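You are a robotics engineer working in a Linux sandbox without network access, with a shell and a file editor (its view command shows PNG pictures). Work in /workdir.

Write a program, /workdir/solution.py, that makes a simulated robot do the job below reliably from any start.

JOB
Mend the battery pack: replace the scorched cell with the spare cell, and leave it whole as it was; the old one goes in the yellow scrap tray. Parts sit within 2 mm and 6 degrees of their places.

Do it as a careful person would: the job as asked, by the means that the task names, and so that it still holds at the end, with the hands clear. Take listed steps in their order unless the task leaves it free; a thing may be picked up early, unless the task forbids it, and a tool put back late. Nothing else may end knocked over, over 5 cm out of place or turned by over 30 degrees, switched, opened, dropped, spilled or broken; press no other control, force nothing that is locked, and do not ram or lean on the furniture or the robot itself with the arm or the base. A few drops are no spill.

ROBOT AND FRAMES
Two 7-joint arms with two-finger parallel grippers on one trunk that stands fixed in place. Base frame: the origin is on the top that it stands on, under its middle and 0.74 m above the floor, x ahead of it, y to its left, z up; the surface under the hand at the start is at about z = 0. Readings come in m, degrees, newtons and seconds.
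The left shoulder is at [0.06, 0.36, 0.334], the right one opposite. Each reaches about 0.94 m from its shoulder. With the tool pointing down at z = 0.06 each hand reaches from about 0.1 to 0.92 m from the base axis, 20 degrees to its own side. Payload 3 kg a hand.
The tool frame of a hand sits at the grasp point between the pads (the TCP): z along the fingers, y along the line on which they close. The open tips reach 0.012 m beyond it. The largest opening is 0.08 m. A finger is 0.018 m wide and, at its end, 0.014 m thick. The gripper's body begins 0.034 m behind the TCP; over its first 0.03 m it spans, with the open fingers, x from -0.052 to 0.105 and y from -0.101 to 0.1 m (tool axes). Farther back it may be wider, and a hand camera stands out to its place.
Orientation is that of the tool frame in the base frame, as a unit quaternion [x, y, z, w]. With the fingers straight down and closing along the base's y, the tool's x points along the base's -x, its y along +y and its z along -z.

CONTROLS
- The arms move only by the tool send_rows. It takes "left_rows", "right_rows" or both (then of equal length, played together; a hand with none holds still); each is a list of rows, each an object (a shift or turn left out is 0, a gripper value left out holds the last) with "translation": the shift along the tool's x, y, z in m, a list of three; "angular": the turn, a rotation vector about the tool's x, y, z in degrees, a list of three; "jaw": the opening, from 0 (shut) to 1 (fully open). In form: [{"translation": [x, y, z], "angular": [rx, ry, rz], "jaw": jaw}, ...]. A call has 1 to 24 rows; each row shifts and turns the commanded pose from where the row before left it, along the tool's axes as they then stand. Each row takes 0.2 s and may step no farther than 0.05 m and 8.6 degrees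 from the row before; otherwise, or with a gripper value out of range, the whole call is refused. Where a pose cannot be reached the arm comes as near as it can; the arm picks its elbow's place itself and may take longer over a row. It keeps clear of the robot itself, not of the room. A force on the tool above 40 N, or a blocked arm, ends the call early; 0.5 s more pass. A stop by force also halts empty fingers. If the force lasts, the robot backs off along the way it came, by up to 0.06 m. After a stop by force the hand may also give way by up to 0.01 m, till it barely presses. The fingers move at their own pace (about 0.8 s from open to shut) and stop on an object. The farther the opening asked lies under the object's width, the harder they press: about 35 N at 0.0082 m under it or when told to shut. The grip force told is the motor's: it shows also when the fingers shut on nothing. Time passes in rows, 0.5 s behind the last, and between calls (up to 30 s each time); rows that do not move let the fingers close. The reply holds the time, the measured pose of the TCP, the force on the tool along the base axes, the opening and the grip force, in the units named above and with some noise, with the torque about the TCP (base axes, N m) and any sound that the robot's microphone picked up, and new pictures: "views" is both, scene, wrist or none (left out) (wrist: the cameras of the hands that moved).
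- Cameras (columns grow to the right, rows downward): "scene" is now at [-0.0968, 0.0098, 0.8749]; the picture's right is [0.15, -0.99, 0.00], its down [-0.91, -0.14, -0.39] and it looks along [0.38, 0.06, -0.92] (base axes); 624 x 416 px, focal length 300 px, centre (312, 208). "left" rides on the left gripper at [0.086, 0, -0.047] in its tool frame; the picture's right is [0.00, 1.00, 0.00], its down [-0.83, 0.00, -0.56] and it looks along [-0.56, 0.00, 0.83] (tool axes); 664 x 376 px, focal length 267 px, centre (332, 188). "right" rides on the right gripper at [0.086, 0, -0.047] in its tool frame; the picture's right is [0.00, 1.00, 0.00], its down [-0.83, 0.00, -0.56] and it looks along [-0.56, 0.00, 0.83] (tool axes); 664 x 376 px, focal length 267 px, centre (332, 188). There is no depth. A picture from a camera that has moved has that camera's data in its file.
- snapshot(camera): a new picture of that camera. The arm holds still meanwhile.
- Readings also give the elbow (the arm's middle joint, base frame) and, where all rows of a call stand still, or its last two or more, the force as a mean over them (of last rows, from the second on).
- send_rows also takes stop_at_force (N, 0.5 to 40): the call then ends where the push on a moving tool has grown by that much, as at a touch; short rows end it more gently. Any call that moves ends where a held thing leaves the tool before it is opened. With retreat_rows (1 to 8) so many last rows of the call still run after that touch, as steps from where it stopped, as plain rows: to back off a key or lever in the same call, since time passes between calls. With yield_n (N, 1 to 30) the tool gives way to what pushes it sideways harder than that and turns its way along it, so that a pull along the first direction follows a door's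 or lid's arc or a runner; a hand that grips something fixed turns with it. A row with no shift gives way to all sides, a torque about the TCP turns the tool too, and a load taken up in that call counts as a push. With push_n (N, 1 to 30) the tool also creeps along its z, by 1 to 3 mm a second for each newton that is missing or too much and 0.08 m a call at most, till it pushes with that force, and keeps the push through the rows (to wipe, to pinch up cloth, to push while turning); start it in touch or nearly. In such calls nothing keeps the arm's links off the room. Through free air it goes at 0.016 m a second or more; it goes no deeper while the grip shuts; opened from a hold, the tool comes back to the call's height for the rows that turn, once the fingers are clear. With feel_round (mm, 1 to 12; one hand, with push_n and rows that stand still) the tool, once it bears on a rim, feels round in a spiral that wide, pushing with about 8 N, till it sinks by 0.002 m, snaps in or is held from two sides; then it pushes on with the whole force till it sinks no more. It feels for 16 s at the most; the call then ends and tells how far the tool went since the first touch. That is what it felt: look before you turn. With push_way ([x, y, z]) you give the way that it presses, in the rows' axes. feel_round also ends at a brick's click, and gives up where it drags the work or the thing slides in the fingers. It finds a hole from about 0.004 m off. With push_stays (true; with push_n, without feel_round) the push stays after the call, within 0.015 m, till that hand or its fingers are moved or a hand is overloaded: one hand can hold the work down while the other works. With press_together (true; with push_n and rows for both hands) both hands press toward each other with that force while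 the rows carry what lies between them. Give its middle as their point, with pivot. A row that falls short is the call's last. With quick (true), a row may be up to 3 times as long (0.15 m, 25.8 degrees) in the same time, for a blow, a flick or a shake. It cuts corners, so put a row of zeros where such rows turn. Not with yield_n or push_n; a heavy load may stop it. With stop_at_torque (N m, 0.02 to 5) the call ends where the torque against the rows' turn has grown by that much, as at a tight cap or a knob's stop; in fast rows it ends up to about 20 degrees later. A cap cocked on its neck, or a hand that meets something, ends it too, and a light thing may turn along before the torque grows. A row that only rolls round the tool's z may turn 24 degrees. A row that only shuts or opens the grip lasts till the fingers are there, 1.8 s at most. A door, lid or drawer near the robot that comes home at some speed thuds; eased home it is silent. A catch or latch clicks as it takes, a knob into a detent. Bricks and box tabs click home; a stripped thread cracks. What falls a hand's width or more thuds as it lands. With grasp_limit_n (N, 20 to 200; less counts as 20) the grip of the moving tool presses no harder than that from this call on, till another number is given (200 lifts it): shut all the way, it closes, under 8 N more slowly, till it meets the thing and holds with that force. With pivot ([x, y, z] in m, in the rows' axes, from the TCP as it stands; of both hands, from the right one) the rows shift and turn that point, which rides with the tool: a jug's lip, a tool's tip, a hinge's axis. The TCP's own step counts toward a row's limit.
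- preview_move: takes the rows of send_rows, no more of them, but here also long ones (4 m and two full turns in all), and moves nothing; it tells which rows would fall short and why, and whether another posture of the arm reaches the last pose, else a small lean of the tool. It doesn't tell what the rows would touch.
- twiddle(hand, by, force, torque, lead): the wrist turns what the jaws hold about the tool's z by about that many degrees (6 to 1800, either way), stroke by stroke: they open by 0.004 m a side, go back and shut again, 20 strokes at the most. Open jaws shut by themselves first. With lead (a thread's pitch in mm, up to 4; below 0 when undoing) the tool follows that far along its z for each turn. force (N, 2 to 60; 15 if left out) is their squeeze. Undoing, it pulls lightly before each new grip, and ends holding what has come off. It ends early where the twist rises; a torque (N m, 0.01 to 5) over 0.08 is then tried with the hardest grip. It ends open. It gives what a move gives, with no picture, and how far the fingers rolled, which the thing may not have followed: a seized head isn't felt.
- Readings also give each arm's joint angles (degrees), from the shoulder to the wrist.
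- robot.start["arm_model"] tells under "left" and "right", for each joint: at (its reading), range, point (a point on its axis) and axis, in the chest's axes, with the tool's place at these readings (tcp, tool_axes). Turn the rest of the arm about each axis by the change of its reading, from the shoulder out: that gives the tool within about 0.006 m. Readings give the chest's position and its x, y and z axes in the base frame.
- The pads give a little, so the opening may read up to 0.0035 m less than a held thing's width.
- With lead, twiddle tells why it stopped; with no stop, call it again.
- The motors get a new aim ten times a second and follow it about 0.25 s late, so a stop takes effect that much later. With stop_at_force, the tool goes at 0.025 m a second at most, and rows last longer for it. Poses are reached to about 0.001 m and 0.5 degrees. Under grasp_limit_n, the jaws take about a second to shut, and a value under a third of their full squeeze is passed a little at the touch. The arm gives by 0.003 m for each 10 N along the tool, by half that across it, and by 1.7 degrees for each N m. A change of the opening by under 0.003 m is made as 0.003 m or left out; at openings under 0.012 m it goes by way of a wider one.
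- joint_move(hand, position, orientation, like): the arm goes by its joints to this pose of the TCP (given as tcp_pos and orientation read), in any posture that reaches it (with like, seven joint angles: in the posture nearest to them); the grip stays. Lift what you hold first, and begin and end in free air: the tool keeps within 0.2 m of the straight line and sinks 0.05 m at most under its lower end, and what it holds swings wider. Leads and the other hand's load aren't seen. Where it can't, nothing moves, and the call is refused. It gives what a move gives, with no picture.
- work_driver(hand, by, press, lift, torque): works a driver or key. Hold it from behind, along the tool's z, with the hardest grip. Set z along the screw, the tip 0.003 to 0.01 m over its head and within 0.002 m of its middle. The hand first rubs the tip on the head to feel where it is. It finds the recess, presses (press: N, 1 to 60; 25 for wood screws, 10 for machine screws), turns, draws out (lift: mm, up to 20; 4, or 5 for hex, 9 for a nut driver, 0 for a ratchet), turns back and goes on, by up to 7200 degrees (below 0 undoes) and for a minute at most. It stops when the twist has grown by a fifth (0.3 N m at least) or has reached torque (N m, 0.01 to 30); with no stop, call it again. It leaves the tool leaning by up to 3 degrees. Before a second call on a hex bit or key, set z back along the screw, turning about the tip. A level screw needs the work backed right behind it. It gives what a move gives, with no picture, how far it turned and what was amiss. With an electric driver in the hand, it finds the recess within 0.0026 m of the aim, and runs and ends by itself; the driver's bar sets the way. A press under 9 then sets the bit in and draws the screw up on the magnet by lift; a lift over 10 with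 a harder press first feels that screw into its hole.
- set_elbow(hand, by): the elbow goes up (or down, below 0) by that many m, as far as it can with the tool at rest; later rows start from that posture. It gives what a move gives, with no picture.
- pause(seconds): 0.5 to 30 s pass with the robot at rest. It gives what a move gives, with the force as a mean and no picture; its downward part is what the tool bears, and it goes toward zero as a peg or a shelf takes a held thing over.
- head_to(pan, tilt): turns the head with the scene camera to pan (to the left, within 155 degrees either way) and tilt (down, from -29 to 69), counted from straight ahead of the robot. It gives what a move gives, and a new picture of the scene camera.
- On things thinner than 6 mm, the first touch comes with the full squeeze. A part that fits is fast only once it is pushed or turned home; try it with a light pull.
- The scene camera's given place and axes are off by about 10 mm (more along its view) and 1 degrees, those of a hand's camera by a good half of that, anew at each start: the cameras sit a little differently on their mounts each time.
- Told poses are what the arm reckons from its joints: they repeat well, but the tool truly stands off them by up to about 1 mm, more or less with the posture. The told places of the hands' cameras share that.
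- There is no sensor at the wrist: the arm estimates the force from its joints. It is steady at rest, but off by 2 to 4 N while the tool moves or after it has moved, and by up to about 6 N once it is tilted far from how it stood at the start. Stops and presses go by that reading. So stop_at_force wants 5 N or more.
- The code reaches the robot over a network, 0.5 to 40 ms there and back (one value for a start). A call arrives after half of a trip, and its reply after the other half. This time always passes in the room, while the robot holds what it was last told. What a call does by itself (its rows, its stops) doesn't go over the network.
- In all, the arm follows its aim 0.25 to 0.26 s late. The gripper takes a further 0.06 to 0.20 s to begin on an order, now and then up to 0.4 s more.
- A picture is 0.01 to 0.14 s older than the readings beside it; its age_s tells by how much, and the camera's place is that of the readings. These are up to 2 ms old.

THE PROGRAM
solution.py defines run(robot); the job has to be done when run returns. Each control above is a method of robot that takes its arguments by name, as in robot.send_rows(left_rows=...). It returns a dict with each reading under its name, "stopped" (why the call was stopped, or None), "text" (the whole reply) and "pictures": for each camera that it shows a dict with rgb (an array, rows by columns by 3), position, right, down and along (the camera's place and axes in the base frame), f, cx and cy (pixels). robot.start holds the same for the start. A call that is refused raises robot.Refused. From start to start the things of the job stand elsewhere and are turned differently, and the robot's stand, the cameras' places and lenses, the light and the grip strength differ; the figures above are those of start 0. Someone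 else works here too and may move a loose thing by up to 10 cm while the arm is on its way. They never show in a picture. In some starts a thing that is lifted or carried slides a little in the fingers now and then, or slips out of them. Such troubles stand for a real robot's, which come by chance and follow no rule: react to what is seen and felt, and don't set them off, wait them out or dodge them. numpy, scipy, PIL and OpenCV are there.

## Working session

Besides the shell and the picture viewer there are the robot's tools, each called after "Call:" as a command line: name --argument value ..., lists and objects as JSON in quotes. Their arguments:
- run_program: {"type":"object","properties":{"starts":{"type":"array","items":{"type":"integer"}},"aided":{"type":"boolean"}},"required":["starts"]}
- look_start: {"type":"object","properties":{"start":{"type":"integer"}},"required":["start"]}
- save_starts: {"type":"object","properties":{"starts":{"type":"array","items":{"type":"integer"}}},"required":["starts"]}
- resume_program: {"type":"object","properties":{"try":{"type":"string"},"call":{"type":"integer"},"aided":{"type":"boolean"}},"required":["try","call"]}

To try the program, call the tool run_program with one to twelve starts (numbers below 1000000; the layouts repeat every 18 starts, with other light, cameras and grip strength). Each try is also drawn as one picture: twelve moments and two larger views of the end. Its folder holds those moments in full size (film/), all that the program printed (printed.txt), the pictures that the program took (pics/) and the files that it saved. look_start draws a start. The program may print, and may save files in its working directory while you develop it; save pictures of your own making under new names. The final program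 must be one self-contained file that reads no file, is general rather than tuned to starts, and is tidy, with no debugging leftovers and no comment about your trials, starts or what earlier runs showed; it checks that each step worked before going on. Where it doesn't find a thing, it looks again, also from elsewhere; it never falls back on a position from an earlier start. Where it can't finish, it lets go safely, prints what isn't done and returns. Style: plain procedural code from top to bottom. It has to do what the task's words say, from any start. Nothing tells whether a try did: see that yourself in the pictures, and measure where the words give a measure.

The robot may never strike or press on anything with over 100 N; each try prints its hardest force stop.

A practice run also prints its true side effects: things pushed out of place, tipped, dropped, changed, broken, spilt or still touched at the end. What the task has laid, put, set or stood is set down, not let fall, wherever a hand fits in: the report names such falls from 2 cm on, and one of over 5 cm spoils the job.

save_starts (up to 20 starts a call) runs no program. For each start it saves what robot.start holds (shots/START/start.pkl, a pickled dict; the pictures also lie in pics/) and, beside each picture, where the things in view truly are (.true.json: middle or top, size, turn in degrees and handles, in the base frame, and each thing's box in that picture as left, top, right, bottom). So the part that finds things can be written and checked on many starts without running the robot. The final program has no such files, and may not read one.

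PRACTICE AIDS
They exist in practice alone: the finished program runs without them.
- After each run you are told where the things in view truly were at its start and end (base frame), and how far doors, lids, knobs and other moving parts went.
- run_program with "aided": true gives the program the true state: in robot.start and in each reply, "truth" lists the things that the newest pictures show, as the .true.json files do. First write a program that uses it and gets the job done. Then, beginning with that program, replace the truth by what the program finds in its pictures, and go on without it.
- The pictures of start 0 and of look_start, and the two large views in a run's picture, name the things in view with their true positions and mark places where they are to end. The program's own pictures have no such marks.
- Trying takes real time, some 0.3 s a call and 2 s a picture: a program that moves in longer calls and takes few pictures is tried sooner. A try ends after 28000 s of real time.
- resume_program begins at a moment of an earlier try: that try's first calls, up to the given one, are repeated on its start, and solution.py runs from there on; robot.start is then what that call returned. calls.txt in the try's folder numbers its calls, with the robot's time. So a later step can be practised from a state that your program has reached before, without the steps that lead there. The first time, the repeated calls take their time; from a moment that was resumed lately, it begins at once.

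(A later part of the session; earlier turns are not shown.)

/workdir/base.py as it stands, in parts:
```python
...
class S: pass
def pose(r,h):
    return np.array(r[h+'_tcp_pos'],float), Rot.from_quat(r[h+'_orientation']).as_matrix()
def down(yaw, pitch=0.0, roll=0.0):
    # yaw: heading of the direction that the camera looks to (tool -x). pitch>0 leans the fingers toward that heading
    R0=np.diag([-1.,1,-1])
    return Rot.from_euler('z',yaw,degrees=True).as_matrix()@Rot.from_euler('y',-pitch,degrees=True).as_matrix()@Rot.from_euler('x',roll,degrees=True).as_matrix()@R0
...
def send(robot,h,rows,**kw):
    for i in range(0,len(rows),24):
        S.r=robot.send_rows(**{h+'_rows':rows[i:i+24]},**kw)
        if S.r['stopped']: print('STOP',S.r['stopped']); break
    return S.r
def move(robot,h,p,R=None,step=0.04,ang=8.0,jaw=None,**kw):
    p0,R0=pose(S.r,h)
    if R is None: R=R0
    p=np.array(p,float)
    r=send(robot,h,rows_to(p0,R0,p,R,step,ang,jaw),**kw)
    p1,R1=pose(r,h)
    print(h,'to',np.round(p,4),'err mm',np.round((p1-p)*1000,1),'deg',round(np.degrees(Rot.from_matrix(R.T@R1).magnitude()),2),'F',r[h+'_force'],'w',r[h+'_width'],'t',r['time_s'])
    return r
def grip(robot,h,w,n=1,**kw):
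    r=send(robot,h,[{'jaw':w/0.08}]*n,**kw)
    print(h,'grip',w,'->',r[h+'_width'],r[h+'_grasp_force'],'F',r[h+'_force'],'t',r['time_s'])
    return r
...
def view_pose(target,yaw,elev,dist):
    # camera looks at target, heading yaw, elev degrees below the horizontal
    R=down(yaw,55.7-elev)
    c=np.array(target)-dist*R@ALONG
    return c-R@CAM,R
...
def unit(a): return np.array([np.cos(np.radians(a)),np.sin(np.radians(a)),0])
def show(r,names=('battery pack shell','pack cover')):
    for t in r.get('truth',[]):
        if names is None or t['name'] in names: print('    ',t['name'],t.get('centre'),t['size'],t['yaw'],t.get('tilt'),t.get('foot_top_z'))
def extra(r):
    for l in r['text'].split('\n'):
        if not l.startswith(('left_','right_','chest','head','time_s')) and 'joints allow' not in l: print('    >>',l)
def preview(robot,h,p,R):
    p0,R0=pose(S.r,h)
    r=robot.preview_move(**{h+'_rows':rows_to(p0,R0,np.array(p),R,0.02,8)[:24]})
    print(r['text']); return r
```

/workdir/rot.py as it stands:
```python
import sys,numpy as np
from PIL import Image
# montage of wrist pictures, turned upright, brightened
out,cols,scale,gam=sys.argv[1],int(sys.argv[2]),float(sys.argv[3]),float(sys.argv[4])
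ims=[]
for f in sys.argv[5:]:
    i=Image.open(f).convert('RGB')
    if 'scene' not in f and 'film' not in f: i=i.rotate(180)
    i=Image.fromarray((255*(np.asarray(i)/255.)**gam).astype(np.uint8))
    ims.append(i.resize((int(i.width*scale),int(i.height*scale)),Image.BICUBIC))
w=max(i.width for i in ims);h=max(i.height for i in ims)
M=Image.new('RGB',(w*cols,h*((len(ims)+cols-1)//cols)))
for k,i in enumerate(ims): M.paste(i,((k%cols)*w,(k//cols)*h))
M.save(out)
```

```bash
cd /workdir; cat > main.py <<'E'
def run(robot):
    S.r=robot.start
    c=np.array([0.283,0.005,0.0]); a=-53; u=unit(a)
    move(robot,'left',[0.40,0.20,0.33],down(0))
    move(robot,'right',[0.38,-0.25,0.30],down(0))
    RR=down(a+180,15)
    move(robot,'right',c+0.119*u+0.10*Z,RR)
    move(robot,'right',c+0.119*u+0.022*Z,RR,jaw=0.7)
    grip(robot,'right',0.0,grasp_limit_n=200)
    RL=down(a,10)
    move(robot,'left',c-0.02*u+0.12*Z,RL)
    move(robot,'left',c-0.02*u+0.025*Z,RL,jaw=0.7)
    r=preview(robot,'left',c+0.09*u+0.025*Z,RL)
    r=move(robot,'left',c+0.09*u+0.025*Z,RL,step=0.01,views='both'); extra(r)
    print('s',(pose(r,'left')[0]-c)@u)
    print(r['text'])
    grip(robot,'left',0.0,grasp_limit_n=60)
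    for k in range(8):
        r=send(robot,'left',[{'translation':(RL.T@Z*0.003).tolist()}]+[{}]*2,views='scene'); print(k,r['left_tcp_pos'],r['left_force'],r['left_ft_torque'],r['right_tcp_pos'],r['right_force'],r['right_ft_torque']); extra(r); show(r)
    r=robot.snapshot(camera='left')
    r=robot.snapshot(camera='right')
E
cat base.py main.py > solution.py
```

```text
(no output)
```

Call:
run_program --starts '[0]' --aided true

```text
start 0: the program ran to its end; ended at 23 s after 20 calls; force stops 0; side effects: pk shell is still touched; pk cover is still touched; picture: runs/005_start0/film.png
truly, at the start (base frame, m): battery pack shell middle [0.283, 0.005, 0.016], turned -53.0 degrees; spare cell middle [0.214, -0.267, 0.009], turned 174.0 degrees; pack cover middle [0.283, 0.005, 0.02], turned -53.0 degrees; scrap top [0.285, 0.25, 0.004], turned -52.0 degrees; leaflet middle [0.532, 0.058, 0.133], turned -91.0 degrees; spare cell rest middle [0.278, -0.165, 0.003], turned -90.0 degrees; yellow scrap tray middle [0.285, 0.25, 0.013], turned -52.0 degrees
truly, at the end (base frame, m): battery pack shell middle [0.283, 0.005, 0.016], turned -53.0 degrees; spare cell middle [0.214, -0.267, 0.009], turned 174.0 degrees; pack cover middle [0.283, 0.005, 0.028], turned -53.0 degrees; spare cell rest middle [0.278, -0.165, 0.003], turned -90.0 degrees; leaflet middle [0.532, 0.058, 0.133], turned -91.0 degrees; yellow scrap tray middle [0.285, 0.25, 0.013], turned -52.0 degrees
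9, -0.4, -0.12] [0.3546, -0.0905, 0.022] [-0.3, 1.0, 0.8] [-0.4, 0.07, -0.12]
    >> heard: pop
     battery pack shell [0.283, 0.005, 0.016] [0.26, 0.034, 0.031] -53.0 0 [0.0, 0.031]
     pack cover [0.283, 0.005, 0.029] [0.215, 0.034, 0.023] -53.0 0 [0.016, 0.041]
3 [0.2816, 0.0079, 0.0343] [-0.7, 0.5, -0.5] [-0.31, -0.4, -0.12] [0.3546, -0.0905, 0.022] [0.5, 1.4, 0.3] [-0.41, -0.02, -0.07]
    >> left hand out of reach, approached as far as the arm can: row 1 (row 1: the arm would meet the other arm; short by 0.003 m and 0.0 degrees)
     battery pack shell [0.283, 0.005, 0.016] [0.26, 0.034, 0.031] -53.0 0 [0.0, 0.031]
     pack cover [0.283, 0.005, 0.028] [0.215, 0.034, 0.023] -53.0 0 [0.016, 0.041]
4 [0.2816, 0.0079, 0.0343] [-0.7, 0.5, -0.5] [-0.31, -0.4, -0.12] [0.3547, -0.0905, 0.022] [-1.2, 1.6, 1.3] [-0.35, 0.05, -0.16]
    >> left hand out of reach, approached as far as the arm can: row 1 (row 1: the arm would meet the other arm; short by 0.003 m and 0.0 degrees)
     battery pack shell [0.283, 0.005, 0.016] [0.26, 0.034, 0.031] -53.0 0 [0.0, 0.031]
     pack cover [0.283, 0.005, 0.028] [0.215, 0.034, 0.023] -53.0 0 [0.016, 0.041]
5 [0.2816, 0.0078, 0.0343] [-0.7, 0.5, -0.6] [-0.3, -0.4, -0.12] [0.3547, -0.0905, 0.022] [-1.4, 1.4, 2.0] [-0.38, 0.02, -0.19]
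    >> left hand out of reach, approached as far as the arm can: row 1 (row 1: the arm would meet the other arm; short by 0.003 m and 0.0 degrees)
     battery pack shell [0.283, 0.005, 0.016] [0.26, 0.034, 0.031] -53.0 0 [0.0, 0.031]
     pack cover [0.283, 0.005, 0.028] [0.215, 0.034, 0.023] -53.0 0 [0.016, 0.041]
6 [0.2816, 0.0079, 0.0343] [-0.6, 0.6, -0.6] [-0.31, -0.39, -0.12] [0.3547, -0.0905, 0.022] [-1.7, 1.4, 1.8] [-0.43, 0.02, -0.16]
    >> left hand out of reach, approached as far as the arm can: row 1 (row 1: the arm would meet the other arm; short by 0.003 m and 0.0 degrees)
     battery pack shell [0.283, 0.005, 0.016] [0.26, 0.034, 0.031] -53.0 0 [0.0, 0.031]
     pack cover [0.283, 0.005, 0.028] [0.215, 0.034, 0.023] -53.0 0 [0.016, 0.041]
7 [0.2816, 0.0079, 0.0343] [-0.7, 0.5, -0.5] [-0.3, -0.4, -0.12] [0.3547, -0.0905, 0.022] [-1.4, 1.2, 1.7] [-0.44, 0.0, -0.27]
    >> left hand out of reach, approached as far as the arm can: row 1 (row 1: the arm would meet the other arm; short by 0.003 m and 0.0 degrees)
     battery pack shell [0.283, 0.005, 0.016] [0.26, 0.034, 0.031] -53.0 0 [0.0, 0.031]
     pack cover [0.283, 0.005, 0.028] [0.215, 0.034, 0.023] -53.0 0 [0.016, 0.041]
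```

```bash
cd /workdir; head -42 $(ls -d runs/* | tail -1)/printed.txt
```

```text
left to [0.4  0.2  0.33] err mm [ 0.3 -0.1 -0.5] deg 0.16 F [0.7, 2.5, -0.4] w 0.08 t 1.9
right to [ 0.38 -0.25  0.3 ] err mm [-0.5  0.4  0.1] deg 0.26 F [0.2, 1.2, -2.4] w 0.08 t 3.6
right to [ 0.3546 -0.09    0.1   ] err mm [-0.3  0.5  0.6] deg 0.4 F [0.6, 0.2, -0.6] w 0.08 t 7.4
right to [ 0.3546 -0.09    0.022 ] err mm [ 0.3 -0.1 -0.4] deg 0.25 F [0.8, -0.6, -0.3] w 0.056 t 8.4
right grip 0.0 -> 0.0336 35.0 F [0.9, -0.7, -0.2] t 9.5
left to [0.271 0.021 0.12 ] err mm [23.4 33.7 39.2] deg 10.22 F [-0.2, 1.0, -0.2] w 0.08 t 11.5
left to [0.271 0.021 0.025] err mm [ 0.9  0.1 -0.1] deg 0.32 F [0.0, 1.3, 2.1] w 0.056 t 12.9
left hand would fall short: row 2, 3, 4, 5, 6 (row 2: the arm would meet the other arm; short by 0.018 m and 0.0 degrees; no clear posture reaches the last pose from here; it does with the tool turned by [-18.0, 24.0, -5.0] degrees about the base axes)
left to [ 0.3372 -0.0669  0.025 ] err mm [-55.9  75.    0.7] deg 0.38 F [-1.5, 3.0, -0.8] w 0.056 t 13.8
    >> left hand out of reach, approached as far as the arm can: row 2 (row 2: the arm would meet the other arm; short by 0.004 m and 0.0 degrees)
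s -0.003498855620505077
time_s: 13.8
left_tcp_pos: [0.2813, 0.0081, 0.0257]
left_orientation: [0.445, 0.891, -0.04, 0.081]
left_force: [-1.5, 3.0, -0.8]
left_ft_torque: [-0.62, -0.47, -0.17]
left_width: 0.056
left_grasp_force: 0.0
left_joint angles: [61.9, 23.6, -13.2, 151.5, -48.7, -7.5, 46.1]
left_elbow: [0.1711, 0.1921, 0.591]
left hand out of reach, approached as far as the arm can: row 2 (row 2: the arm would meet the other arm; short by 0.004 m and 0.0 degrees)
right_tcp_pos: [0.3547, -0.0905, 0.0219]
right_orientation: [0.887, -0.445, -0.112, -0.055]
right_force: [0.7, 0.2, 0.9]
right_ft_torque: [0.11, 0.23, -0.2]
right_width: 0.0336
right_grasp_force: 34.7
right_joint angles: [48.2, 20.8, -2.5, 148.0, 60.2, 17.5, -139.6]
right_elbow: [0.189, -0.221, 0.6]
left joints allow a turn about the tool's z of: [280.0, 0.0]
chest position: [-0.0003, 0.0001, 0.3341]
chest axes: [[1.0, 0.0, 0.0], [0.0, 1.0, 0.0], [0.0, 0.0, 1.0]]
head pan, tilt: [8.8, 67.1]
left grip 0.0 -> 0.0334 34.7 F [-0.9, 2.4, -0.8] t 15.5
0 [0.2813, 0.0081, 0.0266] [0.5, 1.1, -3.8] [-0.53, -0.42, -0.02] [0.3547, -0.0902, 0.0221] [-0.9, 1.5, 1.4] [-0.16, 0.21, -0.13]
     battery pack shell [0.283, 0.005, 0.017] [0.26, 0.034, 0.031] -53.0 0 [0.0, 0.033]
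     pack cover [0.283, 0.005, 0.021] [0.215, 0.034, 0.023] -53.0 0 [0.009, 0.033]
1 [0.281, 0.0081, 0.0282] [-0.4, 1.6, -7.1] [-0.37, -0.61, -0.08] [0.3548, -0.0901, 0.0231] [-1.5, 2.0, 5.1] [-0.06, 0.21, -0.18]
     battery pack shell [0.283, 0.006, 0.018] [0.26, 0.034, 0.031] -53.0 1 [0.001, 0.035]
     pack cover [0.283, 0.006, 0.022] [0.215, 0.034, 0.023] -53.0 1 [0.01, 0.035]
2 [0.2816, 0.0078, 0.0344] [-0.7, 0.5, -0.6] [-0.29, -0.4, -0.12] [0.3546, -0.0905, 0.022] [-0.3, 1.0, 0.8] [-0.4, 0.07, -0.12]
    >> heard: pop
```

```bash
cd /workdir; D=$(ls -d runs/* | tail -1); ls $D/pics/*.png | tail -5; python3 rot.py v/a.png 2 1.4 0.7 $(ls $D/pics/*.png | tail -4)
```

```text
runs/005_start0/pics/018_scene.png
runs/005_start0/pics/019_scene.png
runs/005_start0/pics/020_scene.png
runs/005_start0/pics/021_left.png
runs/005_start0/pics/022_right.png
```

View /workdir/v/a.png

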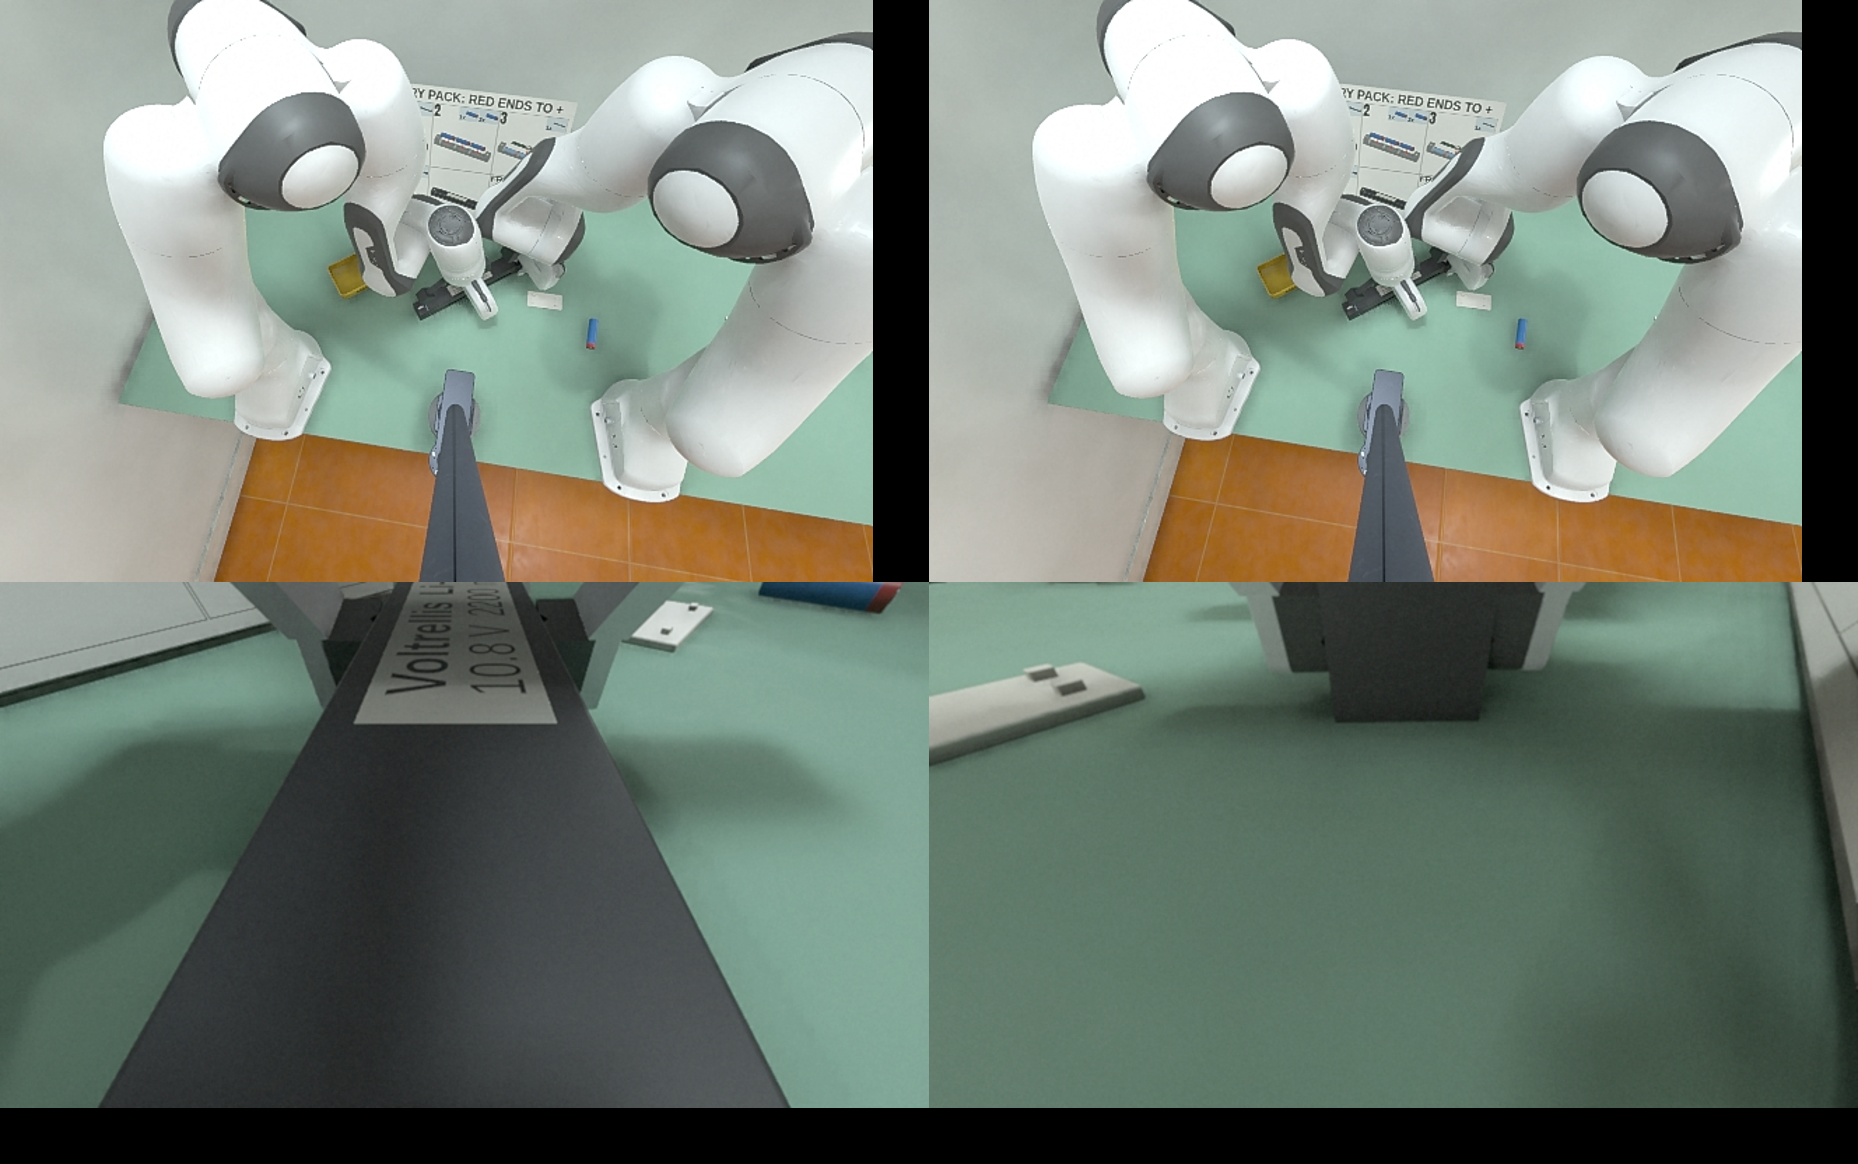

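```bash
cd /workdir; cat > main.py <<'E'
def run(robot):
    S.r=robot.start
    c=np.array([0.283,0.005,0.0]); a=-53; u=unit(a); v=unit(a+90)
    move(robot,'left',[0.40,0.20,0.33],down(0))
    move(robot,'right',[0.38,-0.25,0.30],down(0))
    RR=down(a+180,20)
    move(robot,'right',c+0.120*u+0.10*Z,RR)
    move(robot,'right',c+0.120*u+0.022*Z,RR,jaw=0.7)
    grip(robot,'right',0.0,grasp_limit_n=200)
    RL=down(a,10)
    move(robot,'left',c-0.03*u+0.08*Z,RL)
    move(robot,'left',c-0.01*u+0.025*Z,RL,jaw=0.7)
    grip(robot,'left',0.0,grasp_limit_n=60)
    for k in range(10):
        r=send(robot,'left',[{'translation':(RL.T@Z*0.001).tolist()}]+[{}]*2); print(k,r['left_tcp_pos'],r['left_force'],r['left_ft_torque'],r['right_tcp_pos'],r['right_force'],r['right_ft_torque']); extra(r); show(r)
    grip(robot,'right',0.06)
    move(robot,'right',c+0.16*u+0.10*Z,RR)
    move(robot,'right',[0.3,-0.25,0.2],down(90))
    move(robot,'left',c-0.01*u+0.08*Z,RL,step=0.01)
    move(robot,'left',c-0.01*u-0.09*v+0.08*Z,RL)
    move(robot,'left',c-0.01*u-0.09*v+0.0175*Z,RL,step=0.01)
    grip(robot,'left',0.06)
    move(robot,'left',c-0.01*u-0.09*v+0.12*Z,RL)
    move(robot,'left',[0.35,0.3,0.25],down(-30))
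    h='right'
    p,R=view_pose(c+0.02*Z,a+90,80,0.18); move(robot,h,p,R); r=robot.snapshot(camera=h); show(r,None)
    for s in (0.06,0,-0.06):
        p,R=view_pose(c+0.02*Z+u*s,a+90,60,0.125); move(robot,h,p,R); robot.snapshot(camera=h)
    for s in (0.05,-0.05):
        p,R=view_pose(c+0.015*Z+u*s,a+90,35,0.15); move(robot,h,p,R); robot.snapshot(camera=h)
E
cat base.py main.py > solution.py
```

```text
(no output)
```

Call:
run_program --starts '[0]' --aided true

```text
start 0: the program ran to its end; ended at 48 s after 39 calls; force stops 0; side effects: none; picture: runs/006_start0/film.png
truly, at the start (base frame, m): battery pack shell middle [0.283, 0.005, 0.016], turned -53.0 degrees; spare cell middle [0.214, -0.267, 0.009], turned 174.0 degrees; pack cover middle [0.283, 0.005, 0.02], turned -53.0 degrees; scrap top [0.285, 0.25, 0.004], turned -52.0 degrees; leaflet middle [0.532, 0.058, 0.133], turned -91.0 degrees; spare cell rest middle [0.278, -0.165, 0.003], turned -90.0 degrees; yellow scrap tray middle [0.285, 0.25, 0.013], turned -52.0 degrees
truly, at the end (base frame, m): battery pack shell middle [0.283, 0.005, 0.016], turned -53.0 degrees; lithium cell middle [0.24, 0.063, 0.012], turned -53.0 degrees; spare cell middle [0.214, -0.267, 0.009], turned 174.0 degrees; lithium cell middle [0.326, -0.052, 0.012], turned -53.0 degrees; protection board middle [0.283, 0.006, 0.025], turned -53.0 degrees; pack cover middle [0.212, -0.049, 0.014], turned -53.0 degrees; scorched cell middle [0.283, 0.006, 0.012], turned -53.0 degrees; scrap top [0.285, 0.25, 0.004], turned -52.0 degrees; yellow scrap tray middle [0.285, 0.25, 0.013], turned -52.0 degrees; leaflet middle [0.532, 0.058, 0.133], turned -91.0 degrees
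0.2, 0.8, -0.7] [-0.4, 0.08, -0.05]
     battery pack shell [0.283, 0.005, 0.016] [0.26, 0.034, 0.031] -53.0 0 [0.0, 0.031]
     pack cover [0.283, 0.005, 0.029] [0.215, 0.034, 0.023] -53.0 1 [0.017, 0.042]
right grip 0.06 -> 0.0597 0.1 F [0.1, 0.8, -1.4] t 26.7
right to [ 0.3793 -0.1228  0.1   ] err mm [-0.1 -0.5  0. ] deg 0.12 F [0.6, 2.4, -0.9] w 0.0597 t 28.0
right to [ 0.3  -0.25  0.2 ] err mm [0.1 1.7 1. ] deg 0.3 F [0.2, 0.4, -1.4] w 0.0597 t 30.1
left to [0.277 0.013 0.08 ] err mm [0.5 0.  0.1] deg 0.23 F [1.0, 0.4, -1.8] w 0.0336 t 31.6
left to [ 0.2051 -0.0412  0.08  ] err mm [-0.9  0.4  0.6] deg 0.38 F [1.2, 1.2, 1.2] w 0.0336 t 32.8
left to [ 0.2051 -0.0412  0.0175] err mm [ 1.1 -0.2  2.1] deg 0.47 F [-2.1, 1.5, 3.9] w 0.0336 t 34.7
left grip 0.06 -> 0.0597 0.0 F [0.7, 0.8, 1.3] t 35.8
left to [ 0.2051 -0.0412  0.12  ] err mm [ 0.2  0.4 -0.8] deg 0.18 F [1.2, 0.5, -1.4] w 0.0597 t 37.0
left to [0.35 0.3  0.25] err mm [-1.6 -0.4  0.5] deg 0.47 F [-1.6, 0.1, 1.1] w 0.0597 t 39.5
right to [0.3052 0.0217 0.119 ] err mm [-0.7 -0.5 -1. ] deg 0.4 F [2.1, 1.3, 1.0] w 0.0597 t 41.6
     battery pack shell [0.283, 0.005, 0.016] [0.26, 0.034, 0.031] -53.0 0 [0.0, 0.031]
     lithium cell [0.24, 0.063, 0.012] [0.064, 0.018, 0.018] -53.0 3 [0.003, 0.022]
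     spare cell [0.214, -0.267, 0.009] [0.064, 0.018, 0.018] 174.0 0 [0.0, 0.018]
     lithium cell [0.326, -0.052, 0.012] [0.064, 0.018, 0.018] -53.0 4 [0.002, 0.022]
     protection board [0.283, 0.006, 0.025] [0.15, 0.016, 0.007] -53.0 0 [0.021, 0.028]
     pack cover [0.212, -0.049, 0.014] [0.215, 0.034, 0.023] -53.0 1 [0.0, 0.027]
     scorched cell [0.283, 0.006, 0.012] [0.064, 0.018, 0.018] -53.0 3 [0.003, 0.022]
     scrap None [0.124, 0.079] -52.0 None None
     spare cell rest [0.278, -0.165, 0.003] [0.076, 0.036, 0.007] -90.0 0 [0.0, 0.007]
     leaflet [0.532, 0.058, 0.133] [0.42, 0.193, 0.265] -91.0 0 [0.0, 0.265]
     yellow scrap tray [0.285, 0.25, 0.013] [0.13, 0.085, 0.025] -52.0 0 [0.0, 0.025]
right to [ 0.3349 -0.031   0.0749] err mm [-0.1 -0.2 -0. ] deg 0.36 F [0.2, -0.1, -1.1] w 0.0597 t 42.8
right to [0.2988 0.0169 0.0749] err mm [ 0.1  0.5 -0.3] deg 0.14 F [0.9, 1.0, -1.1] w 0.0597 t 43.8
right to [0.2627 0.0648 0.0749] err mm [-0.6 -0.4 -0.1] deg 0.17 F [0.1, 1.3, -0.7] w 0.0597 t 44.8
right to [ 0.2925 -0.0504  0.0875] err mm [0.6 0.3 1.1] deg 0.18 F [0.9, 1.4, -0.5] w 0.0597 t 46.9
right to [0.2323 0.0294 0.0875] err mm [ 0.4 -0.8 -1. ] deg 0.25 F [1.7, -0.7, -2.2] w 0.0597 t 48.0
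```

```bash
cd /workdir; D=$(ls -d runs/* | tail -1); head -32 $D/printed.txt;  python3 rot.py v/a.png 2 1.4 0.7 $(ls $D/pics/*right.png | tail -6)
```

```text
left to [0.4  0.2  0.33] err mm [ 0.3 -0.1 -0.5] deg 0.16 F [0.7, 2.5, -0.4] w 0.08 t 1.9
right to [ 0.38 -0.25  0.3 ] err mm [-0.5 -0.1 -0.6] deg 0.26 F [0.4, 1.5, -2.3] w 0.08 t 3.6
right to [ 0.3552 -0.0908  0.1   ] err mm [-0.8  0.8  1.3] deg 0.42 F [0.4, 0.5, -0.3] w 0.08 t 7.4
right to [ 0.3552 -0.0908  0.022 ] err mm [ 0.6 -0.6 -0.7] deg 0.25 F [0.5, -0.9, 0.5] w 0.056 t 8.3
right grip 0.0 -> 0.0336 35.0 F [0.9, -0.9, 0.9] t 9.4
left to [0.2649 0.029  0.08  ] err mm [-0.7  0.1  0.7] deg 0.35 F [0.2, 1.9, 0.6] w 0.08 t 11.9
left to [0.277 0.013 0.025] err mm [ 0.6  0.2 -0.9] deg 0.37 F [-0.7, 1.6, 1.6] w 0.056 t 12.8
left grip 0.0 -> 0.0336 35.7 F [-1.1, 1.7, 1.5] t 14.4
0 [0.2774, 0.0133, 0.0247] [-1.5, 2.5, -0.8] [-0.46, -0.36, -0.11] [0.3557, -0.0914, 0.0216] [0.0, 0.6, 0.8] [-0.37, 0.01, -0.21]
     battery pack shell [0.283, 0.005, 0.016] [0.26, 0.034, 0.031] -53.0 0 [0.0, 0.032]
     pack cover [0.283, 0.005, 0.02] [0.215, 0.034, 0.023] -53.0 0 [0.008, 0.032]
1 [0.2769, 0.0137, 0.0255] [0.2, 2.9, -2.5] [-0.45, -0.19, -0.14] [0.3557, -0.0913, 0.0222] [-0.5, 0.4, 1.5] [-0.22, 0.01, -0.22]
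     battery pack shell [0.283, 0.005, 0.017] [0.26, 0.034, 0.031] -53.0 0 [0.0, 0.033]
     pack cover [0.283, 0.005, 0.021] [0.215, 0.034, 0.023] -53.0 0 [0.009, 0.033]
2 [0.2768, 0.0137, 0.0259] [-1.2, 1.9, -4.1] [-0.24, -0.32, -0.22] [0.3556, -0.0912, 0.0224] [0.0, 1.3, 2.5] [-0.3, 0.0, -0.29]
     battery pack shell [0.283, 0.005, 0.017] [0.26, 0.034, 0.031] -53.0 0 [0.0, 0.033]
     pack cover [0.283, 0.005, 0.021] [0.215, 0.034, 0.023] -53.0 0 [0.009, 0.033]
3 [0.2763, 0.0137, 0.0266] [-0.4, 0.9, -5.3] [-0.09, -0.38, -0.09] [0.3553, -0.0908, 0.0227] [-0.7, 1.1, 4.3] [-0.07, 0.26, -0.37]
     battery pack shell [0.282, 0.006, 0.018] [0.26, 0.034, 0.031] -53.0 1 [0.001, 0.034]
     pack cover [0.282, 0.006, 0.022] [0.215, 0.034, 0.023] -53.0 0 [0.009, 0.034]
4 [0.2773, 0.0139, 0.0272] [-1.0, -1.0, -5.2] [-0.07, -0.26, -0.29] [0.3557, -0.0908, 0.023] [-0.5, 2.1, 3.6] [-0.13, 0.08, -0.28]
     battery pack shell [0.283, 0.006, 0.018] [0.26, 0.034, 0.031] -53.0 1 [0.001, 0.035]
     pack cover [0.283, 0.006, 0.022] [0.215, 0.034, 0.023] -53.0 1 [0.01, 0.035]
5 [0.2771, 0.0133, 0.0278] [-0.7, 1.6, -7.1] [-0.16, -0.26, -0.05] [0.3558, -0.0912, 0.0232] [0.0, 0.4, 5.4] [0.06, 0.32, -0.25]
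     battery pack shell [0.283, 0.005, 0.019] [0.26, 0.034, 0.031] -53.0 1 [0.001, 0.036]
     pack cover [0.283, 0.005, 0.023] [0.215, 0.034, 0.023] -53.0 1 [0.01, 0.036]
6 [0.2768, 0.0135, 0.0282] [0.0, 0.2, -6.7] [0.06, -0.21, -0.05] [0.3555, -0.091, 0.0232] [-0.2, 1.9, 4.9] [-0.12, 0.27, -0.34]
     battery pack shell [0.282, 0.005, 0.019] [0.26, 0.034, 0.031] -53.0 1 [0.001, 0.037]
     pack cover [0.282, 0.005, 0.023] [0.215, 0.034, 0.023] -53.0 1 [0.01, 0.037]
7 [0.2776, 0.0135, 0.0326] [0.0, 1.2, -0.3] [-0.29, -0.27, -0.23] [0.3557, -0.0913, 0.0218] [0.4, 0.5, -0.9] [-0.4, 0.09, -0.04]
    >> heard: pop
     battery pack shell [0.283, 0.005, 0.016] [0.26, 0.034, 0.031] -53.0 0 [0.0, 0.031]
```

View /workdir/v/a.png

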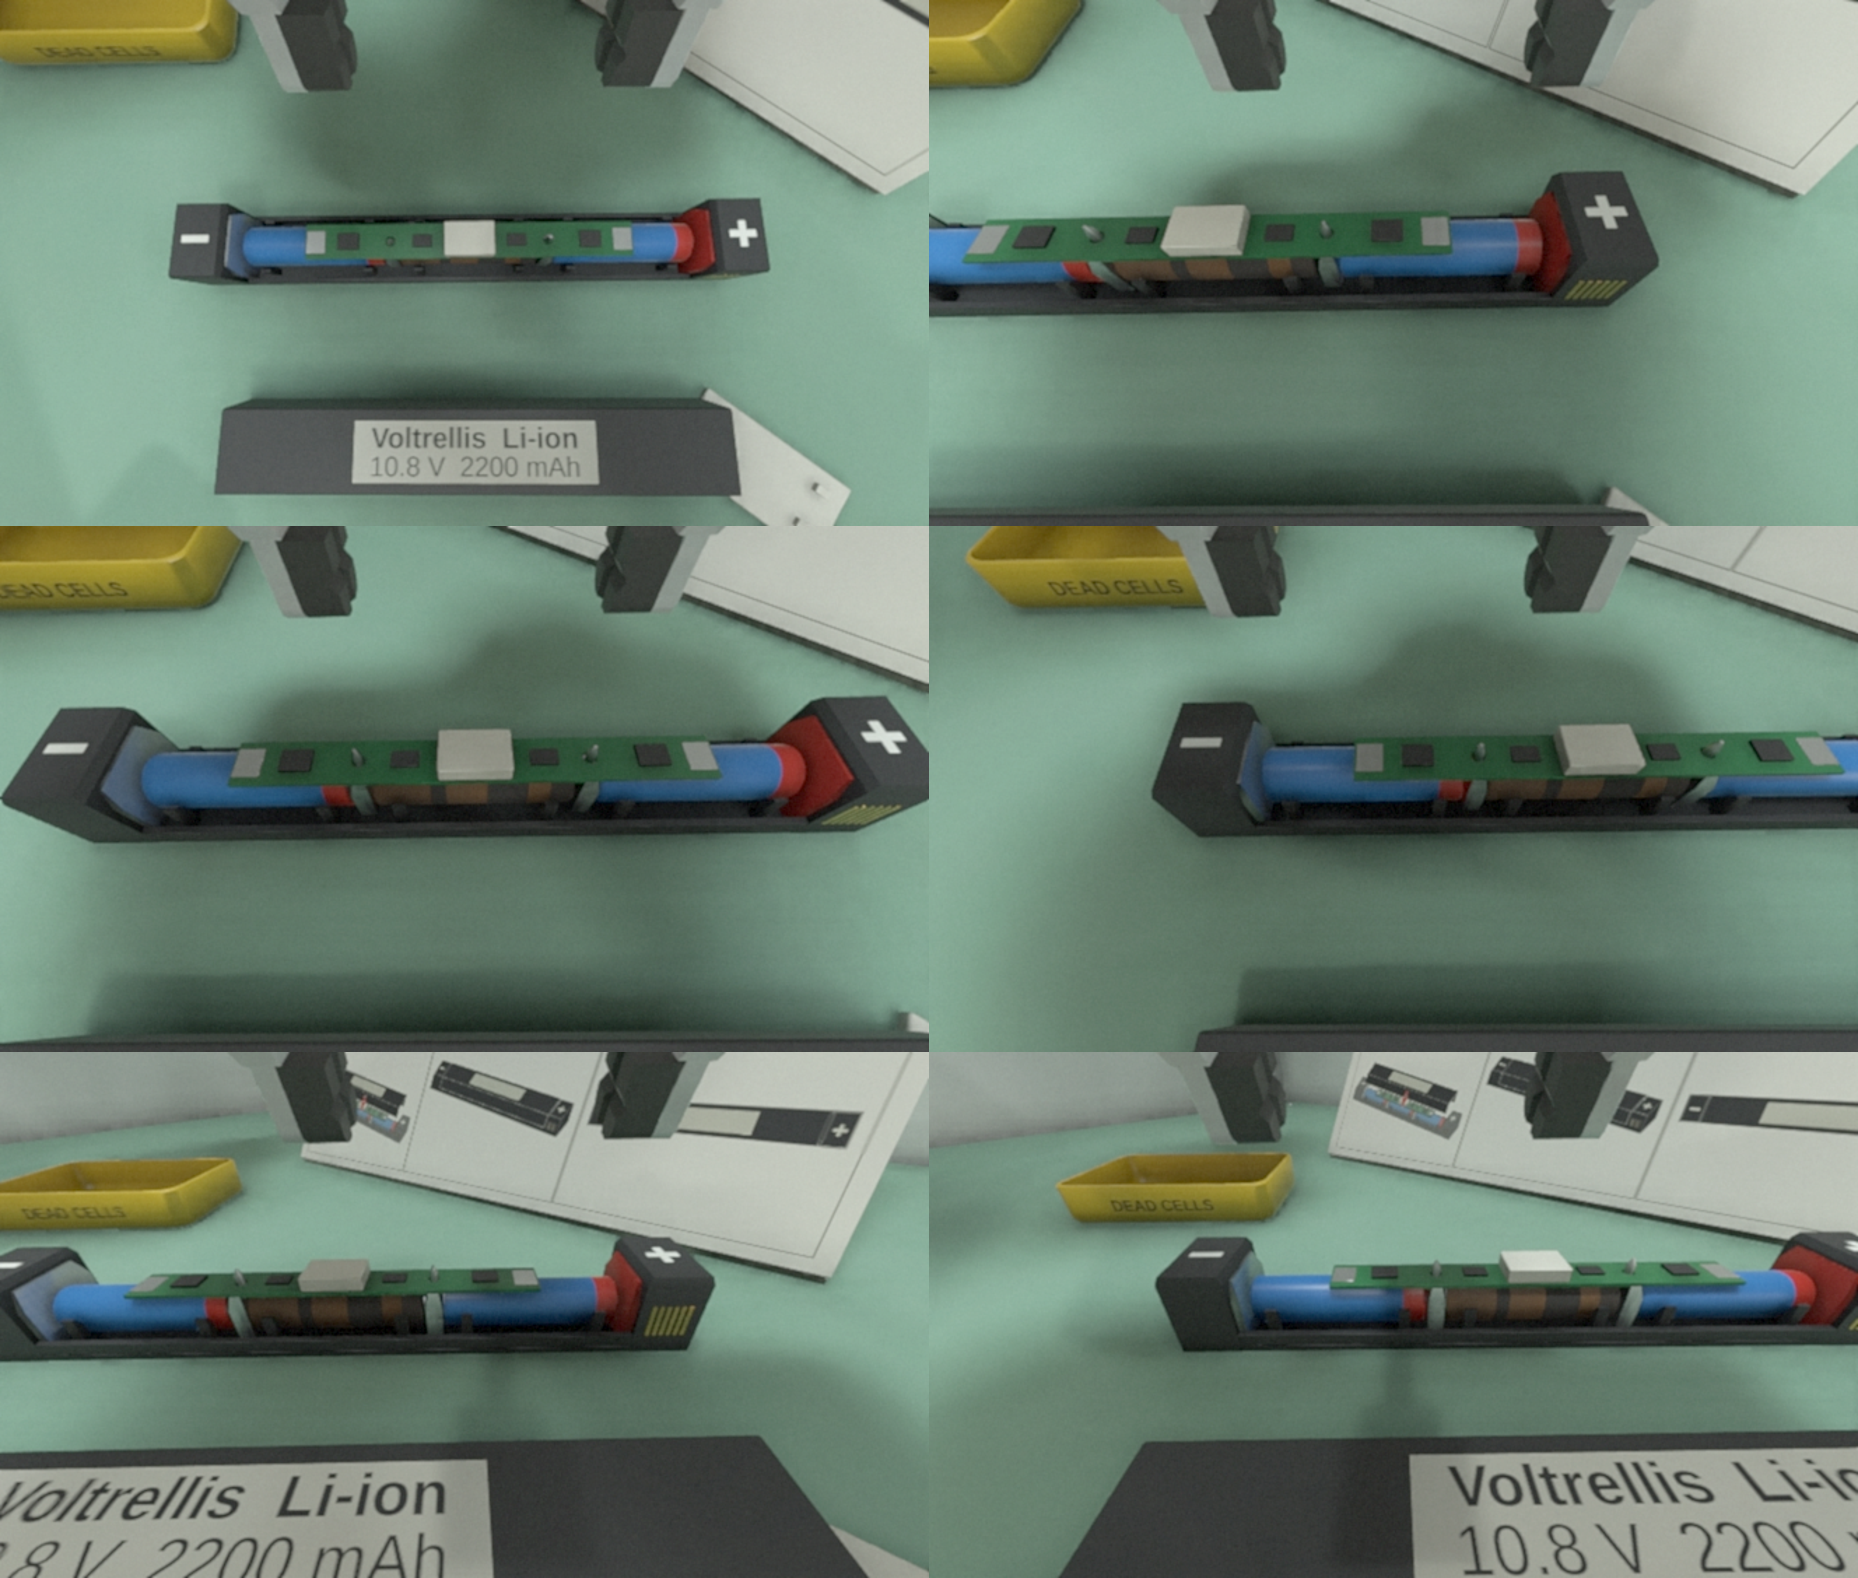

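```bash
cd /workdir; cat > main.py <<'E'
def run(robot):
    S.r=robot.start
    c=np.array([0.283,0.0055,0.0]); a=-53; u=unit(a); v=unit(a+90)
    h='right'
    R=down(a+180)
    move(robot,h,c+0.12*Z,R,jaw=0.4,views='wrist')
    move(robot,h,c+0.05*Z,R,views='wrist')
    move(robot,h,c+0.031*Z,R,step=0.01,views='wrist')
    grip(robot,h,0.0,grasp_limit_n=20,views='wrist')
    for k in range(6):
        r=send(robot,h,[{'translation':(R.T@Z*0.002).tolist()}]+[{}]*2); print(k,r[h+'_tcp_pos'],r[h+'_force'],r[h+'_ft_torque']); extra(r)
    r=move(robot,h,c+0.07*Z,R,step=0.01,views='both'); show(r,None); extra(r)
E
cat base.py main.py > solution.py
```

```text
(no output)
```

Call:
resume_program --try "runs/006_start0" --call 39 --aided true

```text
start 0: the program ran to its end; ended at 64 s after 11 calls; force stops 0; side effects: pk board is still touched; picture: runs/007_start0/film.png
truly, at the start (base frame, m): battery pack shell middle [0.283, 0.005, 0.016], turned -53.0 degrees; spare cell middle [0.214, -0.267, 0.009], turned 174.0 degrees; pack cover middle [0.283, 0.005, 0.02], turned -53.0 degrees; scrap top [0.285, 0.25, 0.004], turned -52.0 degrees; leaflet middle [0.532, 0.058, 0.133], turned -91.0 degrees; spare cell rest middle [0.278, -0.165, 0.003], turned -90.0 degrees; yellow scrap tray middle [0.285, 0.25, 0.013], turned -52.0 degrees
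truly, at the end (base frame, m): battery pack shell middle [0.282, 0.005, 0.016], turned -53.0 degrees; lithium cell middle [0.238, 0.063, 0.012], turned -53.0 degrees; spare cell middle [0.214, -0.267, 0.009], turned 174.0 degrees; lithium cell middle [0.326, -0.052, 0.012], turned -53.0 degrees; protection board middle [0.281, 0.004, 0.035], turned -53.0 degrees; pack cover middle [0.212, -0.049, 0.014], turned -53.0 degrees; scorched cell middle [0.282, 0.006, 0.012], turned -53.0 degrees; scrap top [0.285, 0.25, 0.004], turned -52.0 degrees; spare cell rest middle [0.278, -0.165, 0.003], turned -90.0 degrees; yellow scrap tray middle [0.285, 0.25, 0.013], turned -52.0 degrees; leaflet middle [0.532, 0.058, 0.133], turned -91.0 degrees
right to [0.283  0.0055 0.12  ] err mm [-9.6  3.1 -8. ] deg 15.81 F [-0.8, 0.1, -2.0] w 0.0317 t 50.8
right to [0.283  0.0055 0.05  ] err mm [-6.   1.  30.2] deg 8.64 F [-0.3, 0.8, 0.3] w 0.0317 t 51.8
right to [0.283  0.0055 0.031 ] err mm [-0.5 -1.6 -0.8] deg 0.35 F [2.3, 1.3, -2.6] w 0.0317 t 53.5
right grip 0.0 -> 0.015 21.0 F [2.1, 1.1, -2.7] t 55.4
0 [0.2826, 0.0039, 0.0314] [2.4, 0.9, -3.1] [-0.21, 0.29, -0.03]
1 [0.2825, 0.0041, 0.0333] [2.2, 0.6, -2.8] [-0.13, 0.24, -0.08]
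2 [0.2825, 0.0041, 0.0333] [2.2, 0.6, -2.7] [-0.13, 0.24, -0.07]
    >> right hand out of reach, approached as far as the arm can: row 1 (row 1: joint 6, 7 at its end (1 is at the shoulder); short by 0.004 m and 1.0 degrees)
3 [0.2822, 0.0036, 0.0358] [3.2, 1.1, -1.9] [-0.14, 0.39, -0.07]
4 [0.2815, 0.0035, 0.0371] [2.8, 0.9, -1.9] [-0.07, 0.34, -0.09]
5 [0.2816, 0.0034, 0.0389] [2.3, 1.0, -2.3] [-0.08, 0.27, -0.12]
right to [0.283  0.0055 0.07  ] err mm [ -1.5  -2.  -29.6] deg 0.68 F [2.8, 0.7, -2.0] w 0.015 t 64.3
     battery pack shell [0.282, 0.005, 0.016] [0.26, 0.034, 0.031] -53.0 0 [0.0, 0.031]
     lithium cell [0.238, 0.063, 0.012] [0.064, 0.018, 0.018] -53.0 2 [0.003, 0.022]
     spare cell [0.214, -0.267, 0.009] [0.064, 0.018, 0.018] 174.0 0 [0.0, 0.018]
     lithium cell [0.326, -0.052, 0.012] [0.064, 0.018, 0.018] -53.0 4 [0.002, 0.022]
     protection board [0.281, 0.004, 0.035] [0.15, 0.016, 0.007] -53.0 1 [0.031, 0.039]
     pack cover [0.212, -0.049, 0.014] [0.215, 0.034, 0.023] -53.0 1 [0.0, 0.027]
     scorched cell [0.282, 0.006, 0.012] [0.064, 0.018, 0.018] -53.0 5 [0.002, 0.022]
     scrap None [0.124, 0.079] -52.0 None None
     spare cell rest [0.278, -0.165, 0.003] [0.076, 0.036, 0.007] -90.0 0 [0.0, 0.007]
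     yellow scrap tray [0.285, 0.25, 0.013] [0.13, 0.085, 0.025] -52.0 0 [0.0, 0.025]
     leaflet [0.532, 0.058, 0.133] [0.42, 0.193, 0.265] -91.0 0 [0.0, 0.265]
    >> right hand out of reach, approached as far as the arm can: row 1 (row 1: joint 6, 7 at its end (1 is at the shoulder); short by 0.008 m and 1.0 degrees)
```

```bash
cd /workdir; D=$(ls -d runs/* | tail -1); head -12 $D/printed.txt;  python3 rot.py v/a.png 2 1.4 0.7 $(ls $D/pics/*.png | tail -6)
```

```text
right to [0.283  0.0055 0.12  ] err mm [-9.6  3.1 -8. ] deg 15.81 F [-0.8, 0.1, -2.0] w 0.0317 t 50.8
right to [0.283  0.0055 0.05  ] err mm [-6.   1.  30.2] deg 8.64 F [-0.3, 0.8, 0.3] w 0.0317 t 51.8
right to [0.283  0.0055 0.031 ] err mm [-0.5 -1.6 -0.8] deg 0.35 F [2.3, 1.3, -2.6] w 0.0317 t 53.5
right grip 0.0 -> 0.015 21.0 F [2.1, 1.1, -2.7] t 55.4
0 [0.2826, 0.0039, 0.0314] [2.4, 0.9, -3.1] [-0.21, 0.29, -0.03]
1 [0.2825, 0.0041, 0.0333] [2.2, 0.6, -2.8] [-0.13, 0.24, -0.08]
2 [0.2825, 0.0041, 0.0333] [2.2, 0.6, -2.7] [-0.13, 0.24, -0.07]
    >> right hand out of reach, approached as far as the arm can: row 1 (row 1: joint 6, 7 at its end (1 is at the shoulder); short by 0.004 m and 1.0 degrees)
3 [0.2822, 0.0036, 0.0358] [3.2, 1.1, -1.9] [-0.14, 0.39, -0.07]
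4 [0.2815, 0.0035, 0.0371] [2.8, 0.9, -1.9] [-0.07, 0.34, -0.09]
5 [0.2816, 0.0034, 0.0389] [2.3, 1.0, -2.3] [-0.08, 0.27, -0.12]
right to [0.283  0.0055 0.07  ] err mm [ -1.5  -2.  -29.6] deg 0.68 F [2.8, 0.7, -2.0] w 0.015 t 64.3
```

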